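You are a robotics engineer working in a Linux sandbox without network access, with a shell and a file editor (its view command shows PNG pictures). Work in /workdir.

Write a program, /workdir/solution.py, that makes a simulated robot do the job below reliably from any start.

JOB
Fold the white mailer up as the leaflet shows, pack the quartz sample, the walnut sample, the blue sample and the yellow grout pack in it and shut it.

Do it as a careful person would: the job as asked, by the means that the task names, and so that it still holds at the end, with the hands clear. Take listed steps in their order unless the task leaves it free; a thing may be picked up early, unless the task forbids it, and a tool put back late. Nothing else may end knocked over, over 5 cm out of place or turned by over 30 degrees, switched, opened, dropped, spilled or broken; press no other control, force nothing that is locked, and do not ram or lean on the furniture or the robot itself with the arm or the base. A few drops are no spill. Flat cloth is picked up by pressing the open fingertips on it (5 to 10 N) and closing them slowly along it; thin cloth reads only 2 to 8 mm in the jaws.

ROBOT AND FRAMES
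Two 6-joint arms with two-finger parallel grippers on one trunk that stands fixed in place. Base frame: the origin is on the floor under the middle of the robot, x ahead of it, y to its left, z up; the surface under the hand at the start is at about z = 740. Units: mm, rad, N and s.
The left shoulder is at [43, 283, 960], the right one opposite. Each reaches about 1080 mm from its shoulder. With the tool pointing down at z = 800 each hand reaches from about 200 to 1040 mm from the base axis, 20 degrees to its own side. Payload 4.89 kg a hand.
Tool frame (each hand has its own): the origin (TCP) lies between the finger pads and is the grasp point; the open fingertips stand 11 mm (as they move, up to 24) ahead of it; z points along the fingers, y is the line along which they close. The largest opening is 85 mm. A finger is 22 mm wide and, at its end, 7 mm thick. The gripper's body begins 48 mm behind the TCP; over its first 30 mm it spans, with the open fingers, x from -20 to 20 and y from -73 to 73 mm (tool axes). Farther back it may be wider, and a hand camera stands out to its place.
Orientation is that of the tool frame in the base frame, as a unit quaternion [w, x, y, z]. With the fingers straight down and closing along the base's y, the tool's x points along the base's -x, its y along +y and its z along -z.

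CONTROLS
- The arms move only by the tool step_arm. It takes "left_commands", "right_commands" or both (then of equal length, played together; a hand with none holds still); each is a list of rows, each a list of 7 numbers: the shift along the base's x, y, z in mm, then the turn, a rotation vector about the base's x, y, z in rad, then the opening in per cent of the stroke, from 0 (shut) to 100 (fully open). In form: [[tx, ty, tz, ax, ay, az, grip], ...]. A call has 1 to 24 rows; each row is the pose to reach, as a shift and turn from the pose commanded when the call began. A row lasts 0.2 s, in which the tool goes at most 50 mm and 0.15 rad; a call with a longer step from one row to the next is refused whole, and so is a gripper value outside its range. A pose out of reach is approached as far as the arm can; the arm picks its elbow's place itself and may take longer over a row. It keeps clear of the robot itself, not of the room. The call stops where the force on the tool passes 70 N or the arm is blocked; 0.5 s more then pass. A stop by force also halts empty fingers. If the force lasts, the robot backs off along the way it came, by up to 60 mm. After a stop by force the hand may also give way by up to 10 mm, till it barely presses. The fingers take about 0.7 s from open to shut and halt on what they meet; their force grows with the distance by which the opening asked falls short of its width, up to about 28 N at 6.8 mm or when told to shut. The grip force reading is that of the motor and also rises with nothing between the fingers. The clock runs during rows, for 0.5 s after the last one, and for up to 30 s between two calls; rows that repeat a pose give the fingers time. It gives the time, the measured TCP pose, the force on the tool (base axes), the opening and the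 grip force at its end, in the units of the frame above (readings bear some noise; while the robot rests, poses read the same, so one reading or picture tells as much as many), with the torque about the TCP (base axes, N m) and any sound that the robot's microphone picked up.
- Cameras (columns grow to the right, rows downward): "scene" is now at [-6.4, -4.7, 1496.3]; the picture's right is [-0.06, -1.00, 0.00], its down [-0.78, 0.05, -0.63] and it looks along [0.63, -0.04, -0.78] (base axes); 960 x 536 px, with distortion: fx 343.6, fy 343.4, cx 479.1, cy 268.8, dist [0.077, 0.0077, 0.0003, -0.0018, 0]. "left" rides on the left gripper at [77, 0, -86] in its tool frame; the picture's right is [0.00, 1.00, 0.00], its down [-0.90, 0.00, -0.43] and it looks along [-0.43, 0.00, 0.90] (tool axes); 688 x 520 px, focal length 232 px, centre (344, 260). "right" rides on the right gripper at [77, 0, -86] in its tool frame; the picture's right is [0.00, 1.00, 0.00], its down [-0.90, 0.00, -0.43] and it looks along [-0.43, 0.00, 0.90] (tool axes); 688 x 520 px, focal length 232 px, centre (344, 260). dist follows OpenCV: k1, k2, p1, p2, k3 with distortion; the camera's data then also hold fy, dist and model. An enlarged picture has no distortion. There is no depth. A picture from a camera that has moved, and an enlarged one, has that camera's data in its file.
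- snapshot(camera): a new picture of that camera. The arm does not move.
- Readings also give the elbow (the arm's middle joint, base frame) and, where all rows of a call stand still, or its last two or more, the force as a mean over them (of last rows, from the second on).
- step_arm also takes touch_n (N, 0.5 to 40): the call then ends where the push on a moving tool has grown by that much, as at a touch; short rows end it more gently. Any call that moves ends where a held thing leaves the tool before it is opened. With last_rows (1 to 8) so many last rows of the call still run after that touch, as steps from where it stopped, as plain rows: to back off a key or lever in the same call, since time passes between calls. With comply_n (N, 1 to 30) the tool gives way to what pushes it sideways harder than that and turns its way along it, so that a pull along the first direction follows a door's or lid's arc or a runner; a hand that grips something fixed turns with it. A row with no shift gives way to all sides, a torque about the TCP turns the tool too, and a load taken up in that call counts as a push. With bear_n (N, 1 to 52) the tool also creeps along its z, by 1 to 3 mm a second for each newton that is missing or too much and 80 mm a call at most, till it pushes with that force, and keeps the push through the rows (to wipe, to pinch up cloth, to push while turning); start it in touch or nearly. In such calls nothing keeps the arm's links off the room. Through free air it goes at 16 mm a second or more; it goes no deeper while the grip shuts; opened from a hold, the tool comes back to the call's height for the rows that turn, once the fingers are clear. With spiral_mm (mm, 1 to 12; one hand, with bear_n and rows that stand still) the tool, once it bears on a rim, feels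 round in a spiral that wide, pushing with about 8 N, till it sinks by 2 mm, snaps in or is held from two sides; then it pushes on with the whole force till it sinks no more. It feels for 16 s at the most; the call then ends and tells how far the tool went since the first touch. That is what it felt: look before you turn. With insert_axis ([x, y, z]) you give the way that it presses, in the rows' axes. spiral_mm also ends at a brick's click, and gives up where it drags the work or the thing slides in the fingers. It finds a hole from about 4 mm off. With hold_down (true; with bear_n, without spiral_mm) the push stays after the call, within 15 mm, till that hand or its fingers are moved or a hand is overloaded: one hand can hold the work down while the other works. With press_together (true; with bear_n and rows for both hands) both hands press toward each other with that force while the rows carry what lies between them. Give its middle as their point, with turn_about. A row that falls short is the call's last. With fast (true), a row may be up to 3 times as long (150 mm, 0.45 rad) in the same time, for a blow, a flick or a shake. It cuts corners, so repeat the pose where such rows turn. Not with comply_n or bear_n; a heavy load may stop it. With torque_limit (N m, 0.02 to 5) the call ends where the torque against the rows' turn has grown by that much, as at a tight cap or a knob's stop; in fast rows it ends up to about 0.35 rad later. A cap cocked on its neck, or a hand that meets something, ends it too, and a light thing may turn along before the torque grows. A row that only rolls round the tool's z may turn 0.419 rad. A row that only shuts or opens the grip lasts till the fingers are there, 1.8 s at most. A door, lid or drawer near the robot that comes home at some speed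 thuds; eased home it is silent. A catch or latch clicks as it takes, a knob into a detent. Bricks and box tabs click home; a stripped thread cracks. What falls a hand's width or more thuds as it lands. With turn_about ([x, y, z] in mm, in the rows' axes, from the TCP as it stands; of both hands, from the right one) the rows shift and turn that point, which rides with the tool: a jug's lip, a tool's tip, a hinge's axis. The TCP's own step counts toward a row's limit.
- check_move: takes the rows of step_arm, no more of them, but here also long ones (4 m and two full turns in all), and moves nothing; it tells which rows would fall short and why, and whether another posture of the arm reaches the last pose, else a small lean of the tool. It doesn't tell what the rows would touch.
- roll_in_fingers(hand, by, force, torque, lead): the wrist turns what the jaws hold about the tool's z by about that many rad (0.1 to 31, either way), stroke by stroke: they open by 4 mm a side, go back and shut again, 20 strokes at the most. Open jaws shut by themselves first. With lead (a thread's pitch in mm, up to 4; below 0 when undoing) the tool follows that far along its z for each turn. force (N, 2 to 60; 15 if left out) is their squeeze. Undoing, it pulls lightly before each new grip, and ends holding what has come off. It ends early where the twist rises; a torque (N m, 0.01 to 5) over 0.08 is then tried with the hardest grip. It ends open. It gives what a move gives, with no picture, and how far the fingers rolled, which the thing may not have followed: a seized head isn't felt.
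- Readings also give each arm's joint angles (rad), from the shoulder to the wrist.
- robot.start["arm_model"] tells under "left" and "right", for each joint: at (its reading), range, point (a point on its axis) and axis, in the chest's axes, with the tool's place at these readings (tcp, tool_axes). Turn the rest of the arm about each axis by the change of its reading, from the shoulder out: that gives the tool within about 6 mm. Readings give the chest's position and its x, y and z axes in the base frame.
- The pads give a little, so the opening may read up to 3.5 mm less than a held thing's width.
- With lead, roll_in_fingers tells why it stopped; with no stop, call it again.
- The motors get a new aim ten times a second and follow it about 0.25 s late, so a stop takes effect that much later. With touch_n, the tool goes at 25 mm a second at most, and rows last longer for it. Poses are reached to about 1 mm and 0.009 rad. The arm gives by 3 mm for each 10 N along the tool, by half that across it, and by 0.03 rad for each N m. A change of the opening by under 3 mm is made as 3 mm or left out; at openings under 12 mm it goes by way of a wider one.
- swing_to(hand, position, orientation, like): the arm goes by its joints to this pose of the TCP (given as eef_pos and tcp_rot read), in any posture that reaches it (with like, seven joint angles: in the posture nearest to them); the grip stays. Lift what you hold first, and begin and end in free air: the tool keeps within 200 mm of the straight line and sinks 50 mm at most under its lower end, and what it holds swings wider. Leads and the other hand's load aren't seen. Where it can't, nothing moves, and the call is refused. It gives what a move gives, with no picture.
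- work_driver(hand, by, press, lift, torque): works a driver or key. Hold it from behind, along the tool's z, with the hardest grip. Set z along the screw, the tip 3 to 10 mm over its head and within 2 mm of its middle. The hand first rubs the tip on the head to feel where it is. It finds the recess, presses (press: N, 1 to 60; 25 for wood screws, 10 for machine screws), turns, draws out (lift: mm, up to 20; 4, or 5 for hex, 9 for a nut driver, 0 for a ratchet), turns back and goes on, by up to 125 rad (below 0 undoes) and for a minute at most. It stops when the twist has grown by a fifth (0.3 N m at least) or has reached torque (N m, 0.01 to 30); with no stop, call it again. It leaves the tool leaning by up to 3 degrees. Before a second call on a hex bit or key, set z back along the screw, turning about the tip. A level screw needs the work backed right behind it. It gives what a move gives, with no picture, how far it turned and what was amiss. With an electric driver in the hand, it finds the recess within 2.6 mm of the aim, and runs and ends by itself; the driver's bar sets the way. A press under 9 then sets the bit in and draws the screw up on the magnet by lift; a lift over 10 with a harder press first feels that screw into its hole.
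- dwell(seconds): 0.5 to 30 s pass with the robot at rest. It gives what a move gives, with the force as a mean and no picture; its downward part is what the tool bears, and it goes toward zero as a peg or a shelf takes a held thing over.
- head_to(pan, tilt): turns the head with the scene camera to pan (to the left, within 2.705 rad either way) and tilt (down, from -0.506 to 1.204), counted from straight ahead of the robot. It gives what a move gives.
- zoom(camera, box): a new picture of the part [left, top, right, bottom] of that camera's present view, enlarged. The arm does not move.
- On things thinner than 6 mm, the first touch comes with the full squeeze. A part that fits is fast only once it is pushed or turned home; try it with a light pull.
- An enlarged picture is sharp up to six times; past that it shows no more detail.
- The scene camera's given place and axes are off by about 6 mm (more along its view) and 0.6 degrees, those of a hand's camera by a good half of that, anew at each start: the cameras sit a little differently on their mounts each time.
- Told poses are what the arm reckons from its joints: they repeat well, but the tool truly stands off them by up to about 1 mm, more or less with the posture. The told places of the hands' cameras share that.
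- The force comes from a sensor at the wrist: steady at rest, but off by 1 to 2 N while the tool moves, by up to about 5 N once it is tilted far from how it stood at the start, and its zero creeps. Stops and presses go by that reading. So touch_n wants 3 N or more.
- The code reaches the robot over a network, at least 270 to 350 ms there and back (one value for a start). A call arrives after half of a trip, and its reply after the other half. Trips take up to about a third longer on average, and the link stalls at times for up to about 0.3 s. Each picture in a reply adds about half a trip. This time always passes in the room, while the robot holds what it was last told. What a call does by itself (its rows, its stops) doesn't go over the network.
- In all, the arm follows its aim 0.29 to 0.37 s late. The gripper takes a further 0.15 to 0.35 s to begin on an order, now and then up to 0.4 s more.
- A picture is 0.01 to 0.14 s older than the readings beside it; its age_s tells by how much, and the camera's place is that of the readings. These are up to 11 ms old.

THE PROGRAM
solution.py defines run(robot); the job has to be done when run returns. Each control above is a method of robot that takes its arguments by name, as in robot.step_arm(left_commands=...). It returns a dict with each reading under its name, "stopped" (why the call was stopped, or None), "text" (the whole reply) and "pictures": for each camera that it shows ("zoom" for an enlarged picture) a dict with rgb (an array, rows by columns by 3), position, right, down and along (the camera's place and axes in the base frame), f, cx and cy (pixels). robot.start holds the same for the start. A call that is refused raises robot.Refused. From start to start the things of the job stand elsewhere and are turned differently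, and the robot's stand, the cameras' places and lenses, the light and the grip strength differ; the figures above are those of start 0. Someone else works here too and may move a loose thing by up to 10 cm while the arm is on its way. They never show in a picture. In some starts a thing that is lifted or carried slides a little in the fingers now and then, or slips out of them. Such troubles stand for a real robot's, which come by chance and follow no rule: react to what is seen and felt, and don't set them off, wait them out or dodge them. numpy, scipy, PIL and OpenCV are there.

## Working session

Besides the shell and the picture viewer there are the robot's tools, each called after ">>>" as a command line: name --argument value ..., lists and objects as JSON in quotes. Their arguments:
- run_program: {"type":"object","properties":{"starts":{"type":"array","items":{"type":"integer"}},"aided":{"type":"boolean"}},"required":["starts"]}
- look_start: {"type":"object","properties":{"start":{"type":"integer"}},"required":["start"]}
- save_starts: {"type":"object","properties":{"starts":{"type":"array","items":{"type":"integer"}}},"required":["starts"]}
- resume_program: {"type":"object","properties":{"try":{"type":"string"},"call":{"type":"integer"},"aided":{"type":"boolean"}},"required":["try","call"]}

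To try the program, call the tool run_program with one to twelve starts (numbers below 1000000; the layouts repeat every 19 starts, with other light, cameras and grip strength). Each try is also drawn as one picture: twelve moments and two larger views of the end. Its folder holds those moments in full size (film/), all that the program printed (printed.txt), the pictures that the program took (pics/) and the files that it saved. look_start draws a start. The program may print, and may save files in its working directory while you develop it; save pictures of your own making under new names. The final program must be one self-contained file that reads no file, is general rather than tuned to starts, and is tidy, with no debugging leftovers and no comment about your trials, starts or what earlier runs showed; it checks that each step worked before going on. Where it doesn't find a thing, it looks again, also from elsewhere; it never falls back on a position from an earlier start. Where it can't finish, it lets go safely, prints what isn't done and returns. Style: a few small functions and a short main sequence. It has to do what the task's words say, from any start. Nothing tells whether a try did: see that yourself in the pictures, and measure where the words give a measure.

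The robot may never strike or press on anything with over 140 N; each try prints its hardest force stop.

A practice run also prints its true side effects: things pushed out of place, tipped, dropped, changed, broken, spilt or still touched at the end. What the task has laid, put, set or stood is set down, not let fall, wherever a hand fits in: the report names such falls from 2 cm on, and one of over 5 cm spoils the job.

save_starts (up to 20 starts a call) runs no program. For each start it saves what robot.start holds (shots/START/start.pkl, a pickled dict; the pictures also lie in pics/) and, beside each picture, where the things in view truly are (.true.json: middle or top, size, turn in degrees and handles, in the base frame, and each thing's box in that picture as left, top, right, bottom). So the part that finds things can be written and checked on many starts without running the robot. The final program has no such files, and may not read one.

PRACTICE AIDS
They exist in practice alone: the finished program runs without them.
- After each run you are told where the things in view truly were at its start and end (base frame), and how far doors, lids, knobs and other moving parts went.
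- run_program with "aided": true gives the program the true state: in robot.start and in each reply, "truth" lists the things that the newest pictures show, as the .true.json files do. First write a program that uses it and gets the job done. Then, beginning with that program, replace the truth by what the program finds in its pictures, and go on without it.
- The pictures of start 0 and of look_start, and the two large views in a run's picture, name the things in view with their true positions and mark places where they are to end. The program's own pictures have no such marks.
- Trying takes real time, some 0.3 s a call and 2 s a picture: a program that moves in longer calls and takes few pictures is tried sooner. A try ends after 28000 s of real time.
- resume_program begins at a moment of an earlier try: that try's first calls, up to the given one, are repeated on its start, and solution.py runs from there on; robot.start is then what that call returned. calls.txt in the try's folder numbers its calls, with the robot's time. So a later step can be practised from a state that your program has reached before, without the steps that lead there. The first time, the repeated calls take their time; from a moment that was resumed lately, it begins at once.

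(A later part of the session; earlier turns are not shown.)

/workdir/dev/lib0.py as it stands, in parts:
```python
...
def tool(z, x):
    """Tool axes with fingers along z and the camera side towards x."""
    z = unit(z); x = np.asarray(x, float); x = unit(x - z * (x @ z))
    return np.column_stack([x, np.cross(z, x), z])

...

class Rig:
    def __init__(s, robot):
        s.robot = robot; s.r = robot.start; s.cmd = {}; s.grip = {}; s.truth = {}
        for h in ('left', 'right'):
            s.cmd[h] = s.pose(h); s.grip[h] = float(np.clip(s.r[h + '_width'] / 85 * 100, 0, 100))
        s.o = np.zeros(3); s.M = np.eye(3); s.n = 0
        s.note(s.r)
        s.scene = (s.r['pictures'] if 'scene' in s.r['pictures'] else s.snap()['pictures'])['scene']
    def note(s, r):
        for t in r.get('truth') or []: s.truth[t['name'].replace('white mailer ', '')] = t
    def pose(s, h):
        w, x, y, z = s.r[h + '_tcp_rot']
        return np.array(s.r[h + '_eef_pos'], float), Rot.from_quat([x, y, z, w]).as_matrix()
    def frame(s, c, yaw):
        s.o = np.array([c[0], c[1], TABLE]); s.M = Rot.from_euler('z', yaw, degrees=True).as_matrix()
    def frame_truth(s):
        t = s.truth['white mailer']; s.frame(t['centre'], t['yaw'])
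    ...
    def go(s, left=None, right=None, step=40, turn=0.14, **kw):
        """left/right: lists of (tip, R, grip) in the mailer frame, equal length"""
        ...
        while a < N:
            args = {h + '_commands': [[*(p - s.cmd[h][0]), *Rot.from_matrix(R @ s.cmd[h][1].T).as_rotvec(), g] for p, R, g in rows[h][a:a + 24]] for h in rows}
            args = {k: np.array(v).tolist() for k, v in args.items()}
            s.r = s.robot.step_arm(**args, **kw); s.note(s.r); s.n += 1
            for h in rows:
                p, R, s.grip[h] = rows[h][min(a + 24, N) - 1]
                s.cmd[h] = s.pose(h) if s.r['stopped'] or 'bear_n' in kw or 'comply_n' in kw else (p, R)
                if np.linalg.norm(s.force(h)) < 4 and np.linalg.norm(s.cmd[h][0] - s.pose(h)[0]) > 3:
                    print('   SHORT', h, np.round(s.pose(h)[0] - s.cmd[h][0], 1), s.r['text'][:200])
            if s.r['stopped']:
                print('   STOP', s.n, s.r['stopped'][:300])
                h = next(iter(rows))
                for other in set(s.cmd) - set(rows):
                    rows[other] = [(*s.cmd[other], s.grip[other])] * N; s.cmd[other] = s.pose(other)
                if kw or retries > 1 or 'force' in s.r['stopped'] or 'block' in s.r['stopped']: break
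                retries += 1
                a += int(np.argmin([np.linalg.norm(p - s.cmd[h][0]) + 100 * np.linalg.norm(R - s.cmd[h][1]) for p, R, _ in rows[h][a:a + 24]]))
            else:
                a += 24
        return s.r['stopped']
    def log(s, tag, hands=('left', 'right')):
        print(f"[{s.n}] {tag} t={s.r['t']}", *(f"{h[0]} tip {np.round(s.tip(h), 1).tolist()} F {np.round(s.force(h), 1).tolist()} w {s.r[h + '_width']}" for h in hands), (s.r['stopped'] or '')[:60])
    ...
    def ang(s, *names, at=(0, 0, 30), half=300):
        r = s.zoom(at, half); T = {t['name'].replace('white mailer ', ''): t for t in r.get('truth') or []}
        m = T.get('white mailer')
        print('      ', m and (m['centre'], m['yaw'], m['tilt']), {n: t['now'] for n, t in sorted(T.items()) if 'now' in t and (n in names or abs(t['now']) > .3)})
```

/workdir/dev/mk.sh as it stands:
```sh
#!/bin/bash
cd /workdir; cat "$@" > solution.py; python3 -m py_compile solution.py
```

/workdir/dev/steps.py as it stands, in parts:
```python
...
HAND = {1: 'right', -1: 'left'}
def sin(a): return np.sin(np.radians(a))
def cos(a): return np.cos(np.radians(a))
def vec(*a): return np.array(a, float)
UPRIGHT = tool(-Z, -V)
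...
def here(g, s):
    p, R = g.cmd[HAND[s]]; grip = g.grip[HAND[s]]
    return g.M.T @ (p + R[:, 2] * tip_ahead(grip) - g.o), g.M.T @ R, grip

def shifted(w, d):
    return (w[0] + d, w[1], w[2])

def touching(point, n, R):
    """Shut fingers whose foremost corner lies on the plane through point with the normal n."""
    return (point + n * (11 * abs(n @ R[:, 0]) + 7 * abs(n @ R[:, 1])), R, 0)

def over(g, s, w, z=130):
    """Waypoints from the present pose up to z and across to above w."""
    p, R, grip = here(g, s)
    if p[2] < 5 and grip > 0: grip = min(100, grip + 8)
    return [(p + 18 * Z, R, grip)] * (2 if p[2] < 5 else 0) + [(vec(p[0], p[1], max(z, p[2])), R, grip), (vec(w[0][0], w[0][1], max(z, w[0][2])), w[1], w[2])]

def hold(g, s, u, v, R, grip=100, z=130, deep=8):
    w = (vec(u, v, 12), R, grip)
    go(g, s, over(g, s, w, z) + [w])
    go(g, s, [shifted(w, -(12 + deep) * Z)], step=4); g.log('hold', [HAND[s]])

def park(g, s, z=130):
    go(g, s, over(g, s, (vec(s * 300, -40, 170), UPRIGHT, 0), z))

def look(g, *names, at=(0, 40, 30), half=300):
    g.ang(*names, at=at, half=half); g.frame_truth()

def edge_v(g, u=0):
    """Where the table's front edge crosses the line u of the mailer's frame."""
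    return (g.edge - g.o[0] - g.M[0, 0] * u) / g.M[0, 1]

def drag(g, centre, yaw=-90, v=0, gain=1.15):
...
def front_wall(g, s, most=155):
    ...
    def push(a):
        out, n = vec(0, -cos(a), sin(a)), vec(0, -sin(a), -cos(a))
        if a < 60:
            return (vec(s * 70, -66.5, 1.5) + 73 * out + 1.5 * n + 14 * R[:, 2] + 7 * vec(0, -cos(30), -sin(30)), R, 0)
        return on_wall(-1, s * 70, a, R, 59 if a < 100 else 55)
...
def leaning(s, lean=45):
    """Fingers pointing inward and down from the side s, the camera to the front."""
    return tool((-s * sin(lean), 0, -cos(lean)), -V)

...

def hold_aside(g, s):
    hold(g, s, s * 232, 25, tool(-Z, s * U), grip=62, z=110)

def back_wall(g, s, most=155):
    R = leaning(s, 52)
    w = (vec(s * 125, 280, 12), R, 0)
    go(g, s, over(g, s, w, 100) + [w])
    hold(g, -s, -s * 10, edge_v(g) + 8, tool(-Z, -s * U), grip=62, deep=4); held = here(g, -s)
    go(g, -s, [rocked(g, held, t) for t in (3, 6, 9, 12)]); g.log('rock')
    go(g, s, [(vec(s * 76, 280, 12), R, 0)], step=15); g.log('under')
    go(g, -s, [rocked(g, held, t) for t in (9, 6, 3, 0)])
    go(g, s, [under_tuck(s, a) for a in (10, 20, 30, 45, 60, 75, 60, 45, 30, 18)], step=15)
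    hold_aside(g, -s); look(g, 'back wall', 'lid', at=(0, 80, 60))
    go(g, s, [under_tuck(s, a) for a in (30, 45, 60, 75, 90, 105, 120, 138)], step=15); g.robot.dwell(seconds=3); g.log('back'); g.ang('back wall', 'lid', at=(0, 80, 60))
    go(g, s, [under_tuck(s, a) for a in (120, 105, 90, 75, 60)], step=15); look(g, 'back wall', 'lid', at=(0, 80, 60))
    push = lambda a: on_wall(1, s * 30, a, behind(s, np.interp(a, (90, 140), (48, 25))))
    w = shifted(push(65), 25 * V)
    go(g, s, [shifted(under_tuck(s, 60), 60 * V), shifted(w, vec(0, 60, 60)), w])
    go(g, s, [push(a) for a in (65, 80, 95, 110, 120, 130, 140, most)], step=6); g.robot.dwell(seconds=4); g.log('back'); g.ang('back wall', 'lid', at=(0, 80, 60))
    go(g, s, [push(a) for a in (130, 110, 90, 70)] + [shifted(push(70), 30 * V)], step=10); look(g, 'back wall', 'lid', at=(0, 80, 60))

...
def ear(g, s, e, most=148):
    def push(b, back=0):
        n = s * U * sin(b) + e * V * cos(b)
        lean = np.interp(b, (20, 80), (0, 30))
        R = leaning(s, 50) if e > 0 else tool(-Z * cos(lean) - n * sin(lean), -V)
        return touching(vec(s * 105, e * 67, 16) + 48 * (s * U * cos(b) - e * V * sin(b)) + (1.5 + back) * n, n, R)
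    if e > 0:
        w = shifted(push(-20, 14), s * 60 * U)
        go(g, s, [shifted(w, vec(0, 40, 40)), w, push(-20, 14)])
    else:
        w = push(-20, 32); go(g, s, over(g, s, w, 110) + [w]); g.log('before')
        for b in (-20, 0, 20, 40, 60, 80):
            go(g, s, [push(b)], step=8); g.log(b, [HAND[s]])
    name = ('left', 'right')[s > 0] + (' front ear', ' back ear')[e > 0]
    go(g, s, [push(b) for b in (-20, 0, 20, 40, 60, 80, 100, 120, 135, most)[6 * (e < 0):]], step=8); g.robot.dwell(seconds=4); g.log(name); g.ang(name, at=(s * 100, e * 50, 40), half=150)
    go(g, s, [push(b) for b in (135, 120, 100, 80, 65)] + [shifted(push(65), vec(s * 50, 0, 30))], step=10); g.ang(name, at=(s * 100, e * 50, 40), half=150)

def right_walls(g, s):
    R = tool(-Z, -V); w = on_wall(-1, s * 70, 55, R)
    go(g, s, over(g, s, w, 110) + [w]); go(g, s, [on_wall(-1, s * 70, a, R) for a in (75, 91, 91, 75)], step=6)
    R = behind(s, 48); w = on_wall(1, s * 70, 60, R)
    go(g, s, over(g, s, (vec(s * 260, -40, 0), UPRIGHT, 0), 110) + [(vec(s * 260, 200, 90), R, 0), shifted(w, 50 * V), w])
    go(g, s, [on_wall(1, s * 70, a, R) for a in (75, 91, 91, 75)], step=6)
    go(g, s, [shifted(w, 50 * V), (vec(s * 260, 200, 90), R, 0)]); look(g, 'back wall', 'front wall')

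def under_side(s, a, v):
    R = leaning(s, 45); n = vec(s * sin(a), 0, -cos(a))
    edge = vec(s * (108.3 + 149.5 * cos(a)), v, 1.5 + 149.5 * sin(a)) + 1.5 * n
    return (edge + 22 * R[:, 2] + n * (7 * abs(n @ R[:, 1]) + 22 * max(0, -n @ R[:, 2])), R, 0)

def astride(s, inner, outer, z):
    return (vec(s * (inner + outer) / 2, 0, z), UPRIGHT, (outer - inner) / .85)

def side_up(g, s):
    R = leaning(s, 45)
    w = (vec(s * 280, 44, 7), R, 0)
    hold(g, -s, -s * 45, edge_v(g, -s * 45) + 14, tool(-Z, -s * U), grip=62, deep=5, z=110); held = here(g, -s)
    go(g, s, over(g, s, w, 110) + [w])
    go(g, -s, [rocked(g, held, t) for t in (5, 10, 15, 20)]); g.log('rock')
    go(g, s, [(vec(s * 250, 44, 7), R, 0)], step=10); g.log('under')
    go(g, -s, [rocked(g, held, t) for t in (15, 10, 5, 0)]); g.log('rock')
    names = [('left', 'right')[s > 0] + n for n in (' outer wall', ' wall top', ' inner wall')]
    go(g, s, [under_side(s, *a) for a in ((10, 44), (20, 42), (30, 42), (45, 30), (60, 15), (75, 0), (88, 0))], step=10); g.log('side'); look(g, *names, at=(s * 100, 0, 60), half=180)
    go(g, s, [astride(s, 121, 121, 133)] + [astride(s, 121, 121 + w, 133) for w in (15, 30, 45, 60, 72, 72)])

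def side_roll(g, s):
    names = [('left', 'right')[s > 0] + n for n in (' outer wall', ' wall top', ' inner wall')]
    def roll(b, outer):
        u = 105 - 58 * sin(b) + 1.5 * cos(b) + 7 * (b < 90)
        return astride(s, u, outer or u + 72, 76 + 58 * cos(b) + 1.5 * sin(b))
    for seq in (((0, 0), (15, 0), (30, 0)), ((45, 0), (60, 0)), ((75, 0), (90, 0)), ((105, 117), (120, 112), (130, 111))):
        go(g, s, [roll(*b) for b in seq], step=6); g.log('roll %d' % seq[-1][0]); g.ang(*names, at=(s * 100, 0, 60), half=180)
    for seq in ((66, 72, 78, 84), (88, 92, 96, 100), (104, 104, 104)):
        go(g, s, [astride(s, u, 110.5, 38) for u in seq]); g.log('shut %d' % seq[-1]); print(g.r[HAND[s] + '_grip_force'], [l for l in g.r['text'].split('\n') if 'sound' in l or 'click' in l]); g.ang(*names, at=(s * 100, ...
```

>>> resume_program --try "026_start18" --call 51 --aided true

```text
start 18: the program ran to its end; ended at 261 s after 44 calls; force stops 0; side effects: wj mailer right inner is still touched; picture: runs/027_start18/film.png
truly, at the start (base frame, mm): white mailer middle [591.0, 89.0, 741.0], turned -84.0 degrees; quartz sample middle [485.0, 438.0, 750.0], turned -131.0 degrees; white mailer inside top [595.0, 90.0, 743.0], turned -84.0 degrees; walnut sample middle [628.0, 419.0, 749.0], turned -26.0 degrees; blue sample middle [503.0, -355.0, 749.0], turned -10.0 degrees; yellow grout pack middle [637.0, -313.0, 749.0], turned -66.0 degrees; white mailer right inner wall middle [615.0, -133.0, 741.0], turned to 0.0 degrees (shut 90.0, open 0.0); white mailer right wall top middle [611.0, -94.0, 741.0], turned to 0.0 degrees (shut 90.0, open 0.0); white mailer left inner wall middle [567.0, 312.0, 741.0], turned to 0.0 degrees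 (shut 90.0, open 0.0); white mailer left back ear middle [678.0, 235.0, 741.0], turned to 0.0 degrees (shut 90.0, open 0.0); white mailer left wall top middle [571.0, 273.0, 741.0], turned to 0.0 degrees (shut 90.0, open 0.0); white mailer right outer wall middle [606.0, -55.0, 741.0], turned to -0.0 degrees (shut 90.0, open 0.0); white mailer left lid wing middle [782.0, 235.0, 741.0], turned to 0.0 degrees (shut 90.0, open 0.0); white mailer left outer wall middle [575.0, 234.0, 741.0], turned to -0.0 degrees (shut 90.0, open 0.0); white mailer right back ear middle [707.0, -34.0, 741.0], turned to 0.0 degrees (shut 90.0, open 0.0); white mailer right front ear middle [504.0, -56.0, 741.0], turned to -0.0 degrees (shut 90.0, open 0.0)
truly, at the end (base frame, mm): white mailer middle [427.0, 49.0, 742.0], turned -88.0 degrees; quartz sample middle [485.0, 438.0, 750.0], turned -131.0 degrees; white mailer inside top [431.0, 49.0, 743.0], turned -88.0 degrees; walnut sample middle [628.0, 419.0, 749.0], turned -26.0 degrees; blue sample middle [503.0, -355.0, 749.0], turned -10.0 degrees; white mailer right inner wall middle [433.0, -175.0, 741.0], turned to 0.2 degrees (shut 90.0, open 0.0); white mailer right wall top middle [432.0, -136.0, 741.0], turned to -0.2 degrees (shut 90.0, open 0.0); white mailer right outer wall middle [431.0, -96.0, 742.0], turned to -0.1 degrees (shut 90.0, open 0.0); white mailer right back ear middle [468.0, -58.0, 778.0], turned to 84.4 degrees (shut 90.0, open 0.0); white mailer right front ear middle [382.0, -58.0, 784.0], turned to 88.7 degrees (shut 90.0, open 0.0); white mailer right lid wing middle [504.0, -74.0, 880.0], turned to 0.0 degrees (shut 90.0, open 0.0); white mailer left lid wing middle [498.0, 175.0, 880.0], turned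 to 0.0 degrees (shut 90.0, open 0.0); white mailer back wall middle [495.0, 51.0, 778.0], turned to 86.8 degrees (shut 90.0, open 0.0); white mailer left inner wall middle [420.0, 273.0, 742.0], turned to 0.4 degrees (shut 90.0, open 0.0); white mailer left wall top middle [422.0, 233.0, 742.0], turned to 0.5 degrees (shut 90.0, open 0.0); white mailer left back ear middle [463.0, 149.0, 778.0], turned to 101.5 degrees (shut 90.0, open 0.0)
truly, parts that move: white mailer right inner wall turns from 90 (shut) to 0 (open) degrees: 0 at the start, 0 to 1.3 on the way, 0.2 at the end; white mailer right wall top turns from 90 (shut) to 0 (open) degrees: 0 at the start, -0.2 to 1.4 on the way, -0.2 at the end; white mailer left inner wall turns from 90 (shut) to 0 (open) degrees: 0 at the start, 0 to 0.8 on the way, 0.4 at the end; white mailer left back ear turns from 90 (shut) to 0 (open) degrees: 0 at the start, -28.9 to 172 on the way, 101.5 at the end; white mailer left wall top turns from 90 (shut) to 0 (open) degrees: 0 at the start, -0.2 to 1 on the way, 0.5 at the end; white mailer right outer wall turns from 90 (shut) to 0 (open) degrees: -0 at the start, -3.5 to 0.7 on the way, -0.1 at the end; white mailer left lid wing turns from 90 (shut) to 0 (open) degrees: 0 at the start, 0 to 0 on the way, 0 at the end; white mailer left outer wall turns from 90 (shut) to 0 (open) degrees: -0 at the start, -1.9 to 0.9 on the way, 0 at the end
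force: 25.7
left_j
[28] 40 t=224.5 l tip [-151.1, -48.3, 6.2] F [-1.2, -2.0, 0.0] w 0.0 
[29] 60 t=226.1 l tip [-140.3, -32.9, 6.4] F [-3.3, -3.4, 0.1] w 0.0 
[30] 80 t=227.7 l tip [-122.7, -22.3, 6.8] F [-3.5, -2.6, -0.2] w 0.0 
[31] left front ear t=230.8 l tip [-71.7, -30.5, 8.1] F [-4.1, 3.9, 4.5] w 0.0 r tip [232.1, 28.4, 2.0] F [5.8, 1.3, 23.8] w 56.2 
       ([442.0, 50.0, 742.0], -92.0, 0) {'back wall': 69.1, 'front wall': 74.6, 'left back ear': 101.6, 'left front ear': 172.0, 'left wall top': 1.0, 'right back ear': 84.3}
   SHORT left [-1.2 -0.3 -9.3] t: 240.4
left_eef_pos: [383.8, 241.5, 799.1]
left_tcp_rot: [0.082, -0.03, 0.981, -0.176]
left_ft_force: [-0.3, 0.6, -0.2]
left_moment: [-0.08, -0.03, -0.03]
left_width: 0.0
left_grip_force: 25.8
left_
       ([442.0, 50.0, 742.0], -92.0, 0) {'left back ear': 101.6, 'left front ear': 101.4, 'left inner wall': 0.8, 'left wall top': 1.0, 'right back ear': 84.3, 'right front ear': 88.7}
   SHORT left [-1.4 -0.4 -8.7] t: 243.6
left_eef_pos: [313.6, 114.8, 796.1]
left_tcp_rot: [0.002, -0.016, 1.0, 0.003]
left_ft_force: [-0.1, 0.2, 0.6]
left_moment: [-0.04, -0.03, 0.01]
left_width: 0.0
left_grip_force: 25.7
left_join
   SHORT left [-1.4  0.4 -9.2] t: 246.7
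left_eef_pos: [327.8, 116.1, 806.5]
left_tcp_rot: [0.003, -0.016, 1.0, 0.002]
left_ft_force: [0.4, -0.1, 0.2]
left_moment: [0.02, 0.06, -0.01]
left_width: 0.0
left_grip_force: 25.8
left_joint
   SHORT left [-1.  -0.1 -9.4] t: 252.5
left_eef_pos: [603.6, 188.6, 806.9]
left_tcp_rot: [-0.282, 0.636, 0.658, -0.289]
left_ft_force: [1.2, 0.5, 1.4]
left_moment: [-0.04, -0.07, 0.11]
left_width: 0.0
left_grip_force: 26.2
left_jo
   SHORT left [-1.1 -0.2 -8.9] t: 254.3
left_eef_pos: [539.5, 122.9, 792.4]
left_tcp_rot: [-0.28, 0.636, 0.658, -0.29]
left_ft_force: [2.0, 1.6, 1.4]
left_moment: [-0.14, -0.02, 0.2]
left_width: 0.0
left_grip_force: 25.7
left_joint
   SHORT left [-1.4 -0.1 -9.5] t: 257.4
left_eef_pos: [526.0, 122.6, 799.4]
left_tcp_rot: [-0.282, 0.636, 0.658, -0.29]
left_ft_force: [1.4, 0.9, 0.6]
left_moment: [-0.08, 0.02, 0.13]
left_width: 0.0
left_grip_force: 25.4
left_join
   SHORT left [-1.4  0.  -9.7] t: 260.0
left_eef_pos: [631.4, 316.5, 836.5]
left_tcp_rot: [-0.281, 0.636, 0.658, -0.29]
left_ft_force: [1.8, 0.9, 1.0]
left_moment: [-0.07, 0.01, 0.13]
left_width: 0.0
left_grip_force: 26.3
left_join
       ([427.0, 49.0, 742.0], -88.0, 0) {'back wall': 86.8, 'left inner wall': 0.4, 'left wall top': 0.5, 'right back ear': 84.4, 'right front ear': 88.7}
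```

```bash
cd /workdir; grep -v '^left_\|^right_' runs/027_start18/printed.txt | cut -c1-220 | head -32; grep -n "" runs/027_start18/calls.txt | sed -n 50,70p | cut -c1-60
```

```text
[2] before t=158.8 l tip [-232.1, 25.4, 2.4] F [-0.3, -3.4, 27.9] w 55.4 r tip [133.6, -126.9, 16.8] F [0.8, -0.1, -0.3] w 0.0 
[3] -20 t=160.6 r tip [145.0, -96.6, 16.6] F [0.1, -0.7, 0.2] w 0.0 
[4] 0 t=162.3 r tip [152.8, -79.4, 15.9] F [0.2, -1.4, 0.4] w 0.0 
[5] 20 t=163.8 r tip [154.8, -64.1, 16.5] F [-0.1, -2.1, 0.5] w 0.0 
[6] 40 t=165.4 r tip [150.5, -47.5, 16.8] F [0.8, -2.1, 0.3] w 0.0 
[7] 60 t=167.1 r tip [139.6, -31.7, 16.6] F [2.7, -2.6, 1.3] w 0.0 
[8] 80 t=168.7 r tip [121.9, -21.1, 16.4] F [1.9, -0.8, 0.0] w 0.0 
[9] right front ear t=171.7 l tip [-232.2, 25.9, 2.4] F [-0.7, -2.7, 27.7] w 55.4 r tip [70.8, -30.6, 16.2] F [1.4, -0.1, -0.9] w 0.0 
       ([424.0, 49.0, 742.0], -88.0, 0) {'back wall': 81.4, 'front wall': 80.3, 'left back ear': -12.0, 'right back ear': 84.5, 'right front ear': 151.9, 'right wall top': 1.1}
       ([424.0, 49.0, 742.0], -88.0, 0) {'left back ear': -12.0, 'left front ear': -12.6, 'right back ear': 84.5, 'right front ear': 88.8, 'right inner wall': 1.2, 'right wall top': 1.1}
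       ([424.0, 49.0, 742.0], -88.0, 0) {'left back ear': -12.0, 'left front ear': -12.6, 'right back ear': 84.5, 'right front ear': 88.8, 'right inner wall': 1.2, 'right wall top': 1.1}
[15] hold t=188.8 r tip [231.3, 26.2, 2.6] F [2.2, -2.8, 26.2] w 55.1 
   SHORT left [-1.2 -0.3 -9.6] t: 193.3
       ([424.0, 49.0, 742.0], -88.0, 0) {'left back ear': -12.0, 'right back ear': 84.5, 'right front ear': 88.8}
   SHORT left [-0.8  0.4 -9.3] t: 197.1
[20] left back ear t=204.4 l tip [-72.3, 28.5, 7.2] F [-4.7, -3.2, 3.8] w 0.0 r tip [233.2, 25.9, 2.2] F [8.6, -3.4, 27.4] w 56.2 
       ([407.0, 45.0, 742.0], -84.0, 0) {'back wall': 69.1, 'left back ear': 172.0, 'left front ear': -12.6, 'right back ear': 84.4}
   SHORT left [-1.2  0.3 -9.5] t: 214.1
       ([407.0, 45.0, 742.0], -84.0, 0) {'left back ear': 101.7, 'right back ear': 84.4, 'right front ear': 88.7}
   SHORT left [-1.4 -0.5 -8.9] t: 218.1
[24] before t=218.1 l tip [-134.0, -128.2, 7.1] F [0.1, -0.8, 0.6] w 0.0 r tip [233.0, 26.0, 2.2] F [7.8, -3.5, 27.3] w 56.2 
   SHORT left [-1.8 -0.1 -9.2] t: 219.9
[25] -20 t=219.9 l tip [-145.3, -98.4, 6.8] F [-0.1, -1.9, -0.2] w 0.0 
   SHORT left [-1.8 -0.3 -9.4] t: 221.6
[26] 0 t=221.6 l tip [-152.8, -81.1, 6.6] F [0.1, -3.3, -0.1] w 0.0 
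[27] 20 t=223.1 l tip [-155.4, -65.4, 6.5] F [-2.9, -3.9, 1.0] w 0.0 
   SHORT left [-1.2  0.  -9.8] t: 224.5
[28] 40 t=224.5 l tip [-151.1, -48.3, 6.2] F [-1.2, -2.0, 0.0] w 0.0 
[29] 60 t=226.1 l tip [-140.3, -32.9, 6.4] F [-3.3, -3.4, 0.1] w 0.0 
[30] 80 t=227.7 l tip [-122.7, -22.3, 6.8] F [-3.5, -2.6, -0.2] w 0.0 
[31] left front ear t=230.8 l tip [-71.7, -30.5, 8.1] F [-4.1, 3.9, 4.5] w 0.0 r tip [232.1, 28.4, 2.0] F [5.8, 1.3, 23.8] w 56.2 
       ([442.0, 50.0, 742.0], -92.0, 0) {'back wall': 69.1, 'front wall': 74.6, 'left back ear': 101.6, 'left front ear': 172.0, 'left wall top': 1.0, 'right back ear': 84.3}
50:50 154.3 s step_arm
51:51 154.6 s zoom
52:52 155.2 s snapshot
53:53 158.8 s step_arm
54:54 160.6 s step_arm
55:55 162.3 s step_arm
56:56 163.8 s step_arm
57:57 165.4 s step_arm
58:58 167.1 s step_arm
59:59 168.7 s step_arm
60:60 171.7 s step_arm
61:61 176.6 s dwell
62:62 176.9 s zoom
63:63 181.3 s step_arm
64:64 181.7 s zoom
65:65 182.2 s zoom
66:66 186.8 s step_arm
67:67 188.8 s step_arm
68:68 193.3 s step_arm
69:69 193.7 s zoom
70:70 197.1 s step_arm
```

```bash
cd /workdir; python3 - <<'EOF'
s=open('dev/lib0.py').read()
s=s.replace("""                    print('   SHORT', h, np.round(s.pose(h)[0] - s.cmd[h][0], 1), s.r['text'][:200])""","""                    print('   SHORT', h, np.round(s.pose(h)[0] - s.cmd[h][0], 1))
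                    if h in s.unsynced and a + 24 >= N: s.cmd[h] = s.pose(h); s.unsynced.discard(h)""")
s=s.replace("        s.note(s.r)\n        s.scene","        s.unsynced = {h for h in s.cmd if np.linalg.norm(s.r[h + '_ft_force']) > 5}\n        s.note(s.r)\n        s.scene")
s=s.replace("rows[other] = [(*s.cmd[other], s.grip[other])] * N; s.cmd[other] = s.pose(other)","rows[other] = [(s.cmd[other][0] - (0, 0, 7 * (other in s.unsynced)), s.cmd[other][1], s.grip[other])] * N; s.cmd[other] = s.pose(other); s.unsynced.discard(other)")
open('dev/lib0.py','w').write(s)
s=open('dev/steps.py').read()
s=s.replace("w = push(-20, 32); go(g, s, over(g, s, w, 110) + [w]); g.log('before')\n        for b in (-20, 0, 20, 40, 60, 80):\n            go(g, s, [push(b)], step=8); g.log(b, [HAND[s]])","w = push(-20, 28); go(g, s, over(g, s, w, 110) + [w])")
s=s.replace("[6 * (e < 0):]]","]")
s=s.replace("    hold(g, -s, -s * 10, edge_v(g) + 8, tool(-Z, -s * U), grip=62, deep=4); held = here(g, -s)","    clamp(g, -s, 10); held = here(g, -s)")
s=s.replace("    hold(g, -s, -s * 45, edge_v(g, -s * 45) + 14, tool(-Z, -s * U), grip=62, deep=5, z=110); held = here(g, -s)","    held = here(g, -s)")
s=s.replace("def hold_aside(","def clamp(g, s, u):\n    hold(g, s, s * u, -2, tool(-Z, s * U), grip=55, deep=5, z=110)\n\ndef hold_aside(")
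s=s.replace("R = leaning(s, 50) if e > 0 else tool(-Z * cos(lean) - n * sin(lean), -V)","R = leaning(s, 50 if e > 0 else lean)")
s=s.replace("(20, 80), (0, 30))","(20, 80, 130), (0, 30, 40))")
open('dev/steps.py','w').write(s)
EOF
cat > dev/e7.py <<'EOF'

def run(robot):
    g = Rig(robot); g.frame_truth(); g.edge = 395
    drag(g, (g.edge + 108, 30))
    front_wall(g, 1)
    park(g, -1)
    drag(g, (g.edge + 10, 0), v=22)
    back_wall(g, 1)
    clamp(g, -1, 40); look(g)
    ear(g, 1, 1); ear(g, 1, -1); park(g, 1, 110); look(g)
    go(g, -1, over(g, -1, (vec(-280, 150, 0), UPRIGHT, 0), 110)); clamp(g, 1, 40); look(g)
    ear(g, -1, 1); ear(g, -1, -1); right_walls(g, -1)
    print('CALL', g.n)
    side_up(g, -1); side_roll(g, -1)
EOF
dev/mk.sh dev/lib0.py dev/steps.py dev/e7.py
```

```text
(no output)
```

>>> run_program --starts '[18]' --aided true

```text
start 18: the program ran to its end; ended at 301 s after 110 calls; force stops 0; side effects: wj mailer is still touched; wj mailer left side is still touched; wj mailer left inner is still touched; picture: runs/028_start18/film.png
truly, at the start (base frame, mm): white mailer middle [591.0, 89.0, 741.0], turned -84.0 degrees; quartz sample middle [485.0, 438.0, 750.0], turned -131.0 degrees; white mailer inside top [595.0, 90.0, 743.0], turned -84.0 degrees; walnut sample middle [628.0, 419.0, 749.0], turned -26.0 degrees; blue sample middle [503.0, -355.0, 749.0], turned -10.0 degrees; yellow grout pack middle [637.0, -313.0, 749.0], turned -66.0 degrees; white mailer right inner wall middle [615.0, -133.0, 741.0], turned to 0.0 degrees (shut 90.0, open 0.0); white mailer right wall top middle [611.0, -94.0, 741.0], turned to 0.0 degrees (shut 90.0, open 0.0); white mailer left inner wall middle [567.0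, 312.0, 741.0], turned to 0.0 degrees (shut 90.0, open 0.0); white mailer left back ear middle [678.0, 235.0, 741.0], turned to 0.0 degrees (shut 90.0, open 0.0); white mailer left wall top middle [571.0, 273.0, 741.0], turned to 0.0 degrees (shut 90.0, open 0.0); white mailer right outer wall middle [606.0, -55.0, 741.0], turned to -0.0 degrees (shut 90.0, open 0.0); white mailer left lid wing middle [782.0, 235.0, 741.0], turned to 0.0 degrees (shut 90.0, open 0.0); white mailer left outer wall middle [575.0, 234.0, 741.0], turned to -0.0 degrees (shut 90.0, open 0.0); white mailer right back ear middle [707.0, -34.0, 741.0], turned to 0.0 degrees (shut 90.0, open 0.0); white mailer right front ear middle [504.0, -56.0, 741.0], turned to -0.0 degrees (shut 90.0, open 0.0)
truly, at the end (base frame, mm): white mailer middle [408.0, -10.0, 741.0], turned -89.0 degrees; quartz sample middle [485.0, 438.0, 750.0], turned -131.0 degrees; white mailer inside top [412.0, -10.0, 743.0], turned -89.0 degrees; walnut sample middle [628.0, 419.0, 749.0], turned -26.0 degrees; blue sample middle [503.0, -355.0, 749.0], turned -10.0 degrees; yellow grout pack middle [637.0, -313.0, 749.0], turned -66.0 degrees; white mailer left inner wall middle [407.0, 68.0, 799.0], turned to 108.9 degrees (shut 90.0, open 0.0); white mailer left wall top middle [407.0, 98.0, 818.0], turned to 19.3 degrees (shut 90.0, open 0.0); white mailer left outer wall middle [407.0, 99.0, 778.0], turned to 89.5 degrees (shut 90.0, open 0.0); white mailer left back ear middle [448.0, 96.0, 781.0], turned to 89.5 degrees (shut 90.0, open 0.0); white mailer left front ear middle [360.0, 95.0, 783.0], turned to 89.4 degrees (shut 90.0, open 0.0); white mailer right back ear middle [452.0, -117.0, 781.0], turned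 to 84.9 degrees (shut 90.0, open 0.0); white mailer back wall middle [480.0, -9.0, 778.0], turned to 82.1 degrees (shut 90.0, open 0.0); white mailer right front ear middle [364.0, -117.0, 783.0], turned to 87.6 degrees (shut 90.0, open 0.0); white mailer front wall middle [333.0, -11.0, 777.0], turned to 75.1 degrees (shut 90.0, open 0.0); white mailer right outer wall middle [411.0, -155.0, 742.0], turned to 0.1 degrees (shut 90.0, open 0.0)
truly, parts that move: white mailer right inner wall turns from 90 (shut) to 0 (open) degrees: 0 at the start, 0 to 0 on the way, -0 at the end; white mailer right wall top turns from 90 (shut) to 0 (open) degrees: 0 at the start, 0 to 0.1 on the way, 0.1 at the end; white mailer left inner wall turns from 90 (shut) to 0 (open) degrees: 0 at the start, 0 to 108.9 on the way, 108.9 at the end; white mailer left back ear turns from 90 (shut) to 0 (open) degrees: 0 at the start, -28.9 to 143 on the way, 89.5 at the end; white mailer left wall top turns from 90 (shut) to 0 (open) degrees: 0 at the start, -0.3 to 44.8 on the way, 19.3 at the end; white mailer right outer wall turns from 90 (shut) to 0 (open) degrees: -0 at the start, -0 to 0.1 on the way, 0.1 at the end; white mailer left lid wing turns from 90 (shut) to 0 (open) degrees: 0 at the start, -0.1 to 0.2 on the way, -0.1 at the end; white mailer left outer wall turns from 90 (shut) to 0 (open) degrees: -0 at the start, -0 to 91.4 on the way, 89.5 at the end
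left outer wall': 90.3, 'left wall top': 22.3, 'right back ear': 84.9, 'right front ear': 87.6}
[91] roll 60 t=283.6 l tip [-98.4, 0.1, 106.6] F [-1.6, -0.7, 1.6] w 72.0 r tip [24.6, 0.4, 0.9] F [2.9, -1.0, 14.9] w 50.0 
       ([408.0, -25.0, 741.0], -89.0, 0) {'back wall': 82.9, 'front wall': 71.2, 'left back ear': 93.3, 'left front ear': 97.4, 'left inner wall': 14.7, 'left outer wall': 90.7, 'left wall top': 44.8, 'right back ear': 84.9, 'right front ear': 87.6}
[93] roll 90 t=287.3 l tip [-84.1, 1.7, 84.6] F [-15.4, -1.7, 19.6] w 71.6 r tip [28.0, -0.1, -5.1] F [12.9, 1.3, -1.1] w 54.0 
       ([408.0, -25.0, 741.0], -89.0, 0) {'back wall': 82.8, 'front wall': 71.5, 'left back ear': 97.4, 'left front ear': 98.0, 'left inner wall': 40.4, 'left outer wall': 91.1, 'left wall top': 42.9, 'right back ear': 84.9, 'right front ear': 87.6}
   STOP 95 stopped in row 7 (right hand): the held thing left the tool; the commanded pose is now the measured one
[96] roll 130 t=292.3 l tip [-82.5, 1.7, 54.4] F [-8.4, -5.4, 38.4] w 55.1 r tip [27.1, -0.0, -5.7] F [9.5, 0.2, 0.7] w 52.6 
       ([408.0, -25.0, 741.0], -89.0, 0) {'back wall': 82.5, 'front wall': 72.2, 'left back ear': 89.6, 'left front ear': 89.8, 'left inner wall': 102.1, 'left outer wall': 89.7, 'left wall top': 15.2, 'right back ear': 84.9, 'right front ear': 87.6}
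[98] shut 84 t=294.7 l tip [-89.4, 2.6, 52.4] F [16.5, -2.4, 29.5] w 51.5 r tip [24.3, 1.0, -4.4] F [-0.6, 0.0, 4.6] w 51.1 
31.7 []
       ([409.0, -19.0, 741.0], -89.0, 0) {'back wall': 82.4, 'front wall': 73.0, 'left back ear': 89.5, 'left front ear': 89.5, 'left inner wall': 106.1, 'left outer wall': 89.7, 'left wall top': 14.6, 'right back ear': 84.9, 'right front ear': 87.6}
[100] shut 100 t=297.1 l tip [-98.0, 2.4, 50.7] F [16.8, -1.0, 25.1] w 50.4 r tip [23.7, 1.1, -3.7] F [-3.0, -0.2, 6.3] w 50.8 
27.1 []
       ([408.0, -12.0, 741.0], -89.0, 0) {'back wall': 82.2, 'front wall': 73.8, 'left back ear': 89.5, 'left front ear': 89.4, 'left inner wall': 107.2, 'left outer wall': 89.6, 'left wall top': 16.2, 'right back ear': 84.9, 'right front ear': 87.6}
[102] shut 104 t=300.5 l tip [-101.6, 2.3, 48.9] F [11.2, -1.3, 22.5] w 46.4 r tip [23.7, 1.1, -3.7] F [-3.4, -0.2, 6.7] w 50.8 
28.0 []
       ([408.0, -10.0, 741.0], -89.0, 0) {'back wall': 82.1, 'front wall': 75.0, 'left back ear': 89.5, 'left front ear': 89.4, 'left inner wall': 108.8, 'left outer wall': 89.6, 'left wall top': 19.0, 'right back ear': 84.9, 'right front ear': 87.6}
```

```bash
cd /workdir; sed -e 's/left /L/g; s/right /R/g; s/ wall//g; s/\x27//g' runs/028_start18/printed.txt | cut -c1-200 | sed -n 4,48p
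```

```text
[10] front t=32.5 l tip [-37.8, 31.8, 2.6] F [-1.6, 0.0, 24.2] w 86.0 r tip [69.2, -19.5, 33.2] F [1.7, -6.4, 15.2] w 0.0 
       ([509.0, 29.0, 741.0], -88.0, 0) {front: 147.2, Lfront ear: -27.9, Rfront ear: -27.9}
       ([509.0, 29.0, 741.0], -88.0, 0) {front: 85.5, Lfront ear: -12.6, Rfront ear: -12.6}
[17] dragged t=58.8 l tip [-115.4, -89.3, 2.5] F [-1.8, 6.1, 14.1] w 0.0 r tip [173.5, -101.3, 2.8] F [-0.4, 5.0, 11.9] w 0.0 
       ([407.0, 0.0, 742.0], -90.0, 0) {Lfront ear: -12.6, Rfront ear: -12.6}
[22] hold t=71.2 l tip [-9.9, -1.6, 2.6] F [-4.2, -2.2, 20.3] w 47.9 
[23] rock t=73.0 l tip [-10.0, -3.4, 5.3] F [-2.8, -7.5, 21.2] w 49.0 r tip [124.4, 279.6, 12.4] F [0.8, 0.2, 0.1] w 0.0 
[24] under t=75.0 l tip [-10.0, -3.4, 5.3] F [-2.6, -7.4, 21.2] w 49.0 r tip [75.8, 280.1, 12.7] F [1.8, 0.1, 0.0] w 0.0 
[29] hold t=92.3 l tip [-232.4, 25.2, 2.3] F [-2.0, -4.6, 27.8] w 55.4 
       ([407.0, 0.0, 742.0], -90.0, 0) {Lfront ear: -12.6, lid: 0.2}
[32] back t=101.2 l tip [-232.4, 25.2, 2.3] F [-1.5, -4.2, 27.7] w 55.4 r tip [73.3, -86.7, 136.3] F [0.8, 1.1, 1.0] w 0.0 
       ([407.0, 0.0, 742.0], -90.0, 0) {Lback ear: -1.5, Lfront ear: -12.6, lid: 9.2, Rfront ear: -12.6}
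       ([407.0, 0.0, 742.0], -90.0, 0) {Lback ear: -1.4, Lfront ear: -12.6, lid: 1.1, Rback ear: -1.4}
[37] back t=121.6 l tip [-232.3, 25.3, 2.3] F [-1.5, -3.9, 27.8] w 55.4 r tip [29.6, 23.5, 35.9] F [1.9, 10.4, 20.8] w 0.0 
       ([407.0, 0.0, 742.0], -90.0, 0) {back: 148.6, front: 85.0, Lback ear: -28.9, lid: 0.9, Rback ear: -28.9}
       ([407.0, 0.0, 742.0], -90.0, 0) {back: 86.0, Lback ear: -12.0, Lfront ear: -12.6, lid: 0.9, Rback ear: -12.0}
[42] hold t=137.3 l tip [-40.4, -1.6, 2.6] F [-4.1, -2.6, 21.1] w 47.9 
       ([407.0, -10.0, 741.0], -91.0, 0) {back: 85.4, front: 84.9, Lback ear: -12.0, Lfront ear: -12.6, lid: 0.9, Rback ear: -12.0}
[46] Rback ear t=149.3 l tip [-50.3, -2.4, 2.6] F [-3.5, -2.4, 20.8] w 47.9 r tip [70.7, 30.6, 16.5] F [2.5, -0.6, 0.2] w 0.0 
       ([407.0, -10.0, 741.0], -91.0, 0) {back: 83.1, front: 84.9, Lback ear: -12.0, Lfront ear: -12.6, Rback ear: 145.8, Rfront ear: -12.6}
       ([407.0, -10.0, 741.0], -91.0, 0) {back: 81.8, front: 84.9, Lback ear: -12.0, Lfront ear: -12.6, Rback ear: 85.2}
[52] Rfront ear t=170.2 l tip [-49.8, -1.7, 2.7] F [-2.4, -1.4, 20.3] w 47.9 r tip [71.4, -29.3, 16.1] F [2.2, 0.9, 0.3] w 0.0 
       ([410.0, -9.0, 741.0], -89.0, 0) {back: 81.7, front: 82.0, Lback ear: -12.0, Lfront ear: -12.5, Rback ear: 85.2, Rfront ear: 150.2}
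       ([410.0, -10.0, 741.0], -89.0, 0) {back: 81.7, front: 81.4, Lback ear: -12.0, Lfront ear: -12.5, Rback ear: 85.2, Rfront ear: 87.9}
       ([410.0, -10.0, 741.0], -89.0, 0) {back: 81.7, front: 81.4, Lback ear: -12.0, Lfront ear: -12.5, lid: 0.9, Rback ear: 85.2, Rfront ear: 87.9}
[60] hold t=194.0 r tip [39.3, -0.9, 2.9] F [3.7, -3.3, 20.5] w 49.0 
       ([410.0, -9.0, 741.0], -89.0, 0) {back: 76.4, front: 81.4, lid: 0.6, Rback ear: 85.2, Rfront ear: 87.9}
[64] Lback ear t=205.2 l tip [-72.2, 30.0, 16.0] F [-2.9, -0.4, 0.1] w 0.0 r tip [40.2, -0.8, 2.9] F [3.6, -2.6, 20.6] w 49.0 
       ([410.0, -9.0, 741.0], -89.0, 0) {back: 81.8, front: 81.4, Lback ear: 142.9, Lfront ear: -12.5, Rback ear: 85.2, Rfront ear: 87.9}
       ([410.0, -9.0, 741.0], -89.0, 0) {back: 81.5, front: 81.4, Lback ear: 83.4, Rback ear: 85.2, Rfront ear: 87.9}
[70] Lfront ear t=226.1 l tip [-71.8, -29.9, 15.8] F [-3.1, 0.4, 0.4] w 0.0 r tip [39.8, 0.1, 2.9] F [2.1, -1.0, 19.3] w 49.0 
       ([413.0, -9.0, 741.0], -91.0, 0) {back: 81.4, front: 82.4, Lback ear: 83.3, Lfront ear: 151.2, Rback ear: 85.2, Rfront ear: 87.9}
       ([413.0, -9.0, 741.0], -91.0, 0) {back: 81.4, front: 81.9, Lback ear: 83.3, Lfront ear: 88.5, Rback ear: 85.2, Rfront ear: 87.9}
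       ([412.0, -9.0, 741.0], -90.0, 0) {back: 86.5, front: 86.2, Lback ear: 83.3, Lfront ear: 88.4, lid: -1.4, Rback ear: 85.2, Rfront ear: 87.9}
CALL 80
[82] rock t=262.9 l tip [-280.4, 43.2, 7.0] F [-1.2, -0.3, 0.4] w 0.0 r tip [39.4, -6.1, 7.4] F [0.8, -11.6, 18.1] w 49.3 
[83] under t=264.5 l tip [-253.9, 45.1, 8.3] F [-11.3, 1.6, 0.5] w 0.0 r tip [41.2, -3.6, 4.3] F [4.3, -5.5, 10.6] w 49.3 
   STOP 84 stopped in row 2 (Rhand): the held thing Lthe tool; the commanded pose is now the measured one
[85] rock t=268.3 l tip [-250.6, 44.2, 7.3] F [-2.2, -0.3, 0.0] w 0.0 r tip [41.0, 0.2, 1.5] F [5.2, 4.8, 15.1] w 49.3 
[86] side t=274.2 l tip [-119.4, -0.3, 134.5] F [-2.5, -0.8, -0.1] w 0.0 r tip [40.6, -3.1, 0.9] F [3.0, -0.9, 14.7] w 50.0 
       ([408.0, -25.0, 741.0], -89.0, 0) {back: 83.3, front: 70.9, Lback ear: 85.4, Linner: 8.9, Louter: 66.9, Lwall top: 19.8, Rback ear: 84.9, Rfront ear: 87.6}
[89] roll 30 t=280.9 l tip [-120.3, -0.1, 127.3] F [-1.7, 0.3, 0.4] w 71.6 r tip [24.6, 0.4, 0.9] F [3.0, -1.4, 14.8] w 50.0 
       ([408.0, -25.0, 741.0], -89.0, 0) {back: 83.0, front: 70.9, Lback ear: 90.1, Lfront ear: 92.7, Linner: 10.3, Louter: 90.3, Lwall top: 22.3, Rback ear: 84.9, Rfront ear: 87.6}
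[91] roll 60 t=283.6 l tip [-98.4, 0.1, 106.6] F [-1.6, -0.7, 1.6] w 72.0 r tip [24.6, 0.4, 0.9] F [2.9, -1.0, 14.9] w 50.0 
       ([408.0, -25.0, 741.0], -89.0, 0) {back: 82.9, front: 71.2, Lback ear: 93.3, Lfront ear: 97.4, Linner: 14.7, Louter: 90.7, Lwall top: 44.8, Rback ear: 84.9, Rfront ear: 87.6}
```

```bash
cd /workdir; python3 - <<'EOF'
s=open('dev/steps.py').read()
a=s.index("def under_side("); b=s.index("def side_roll(")
s=s[:a]+'''def under_side(s, a, v):
    R = tool((-s * sin(35), -sin(12), -cos(35)), -V); n = vec(s * sin(a), 0, -cos(a))
    edge = vec(s * (108.3 + 152 * cos(a)), v, 1.5 + 152 * sin(a)) + 1.5 * n
    if a < 35:
        return (edge + 16 * R[:, 2] + 8 * vec(s * cos(35), 0, -sin(35)), R, 0)
    return touching(edge - 22 * vec(s * cos(a), 0, sin(a)), n, R)

def astride(s, inner, outer, z):
    return (vec(s * (inner + outer) / 2, 0, z), UPRIGHT, (outer - inner) / .85)

def side_up(g, s):
    w = shifted(under_side(s, 0, -42), s * 20 * U)
    go(g, s, over(g, s, w, 110) + [w])
    names = [('left', 'right')[s > 0] + n for n in (' outer wall', ' wall top', ' inner wall')]
    go(g, s, [under_side(s, a, -42) for a in (0, 5, 10)], step=8); g.log('side')
    go(g, s, [under_side(s, *a) for a in ((20, -42), (33, -38), (45, -30), (60, -15), (75, 0), (88, 0))], step=10); g.log('side'); look(g, *names, at=(s * 100, 0, 60), half=180)
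    go(g, s, [astride(s, 121, 121, 133)] + [astride(s, 121, 121 + w, 133) for w in (15, 30, 45, 60, 72, 72)])

'''+s[b:]
s=s.replace("    hold(g, s, s * u, -2, tool(-Z, s * U), grip=55, deep=5, z=110)","""    R = tool(-Z, s * U); p = here(g, s)[0]
    go(g, s, over(g, s, (vec(p[0], -25, 0), R, 50), 110) + [(vec(s * u, -25, 110), R, 50)])
    hold(g, s, s * u, -3, R, grip=50, deep=5, z=110)""")
open('dev/steps.py','w').write(s)
s=open('dev/lib0.py').read()
s=s.replace("""{n: t['now'] for n, t in sorted(T.items()) if 'now' in t and (n in names or abs(t['now']) > .3)})""","""' '.join(f"{short(n)}={t['now']:.0f}" for n, t in sorted(T.items()) if 'now' in t and (n in names or abs(t['now']) > 2)))""")
s=s.replace("class Rig:","def short(n):\n    return n.replace('left ', 'L').replace('right ', 'R').replace(' wall', '').replace('wall ', '').replace('ront ear', 'e').replace('ack ear', 'e').replace('lid wing', 'wing')\n\nclass Rig:")
open('dev/lib0.py','w').write(s)
EOF
cat > dev/e8.py <<'EOF'

def run(robot):
    g = Rig(robot); g.frame((412, -9), -90); g.edge = 395
    clamp(g, 1, 70); look(g); right_walls(g, -1)
    print('CALL', g.n)
    side_up(g, -1); side_roll(g, -1)
EOF
dev/mk.sh dev/lib0.py dev/steps.py dev/e8.py; sed -n 84,92p runs/028_start18/calls.txt
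```

```text
84 249.6 s step_arm
85 252.8 s step_arm
86 255.6 s step_arm
87 255.9 s zoom
88 260.4 s step_arm
89 262.9 s step_arm
90 264.5 s step_arm
91 266.5 s step_arm
92 268.3 s step_arm
```

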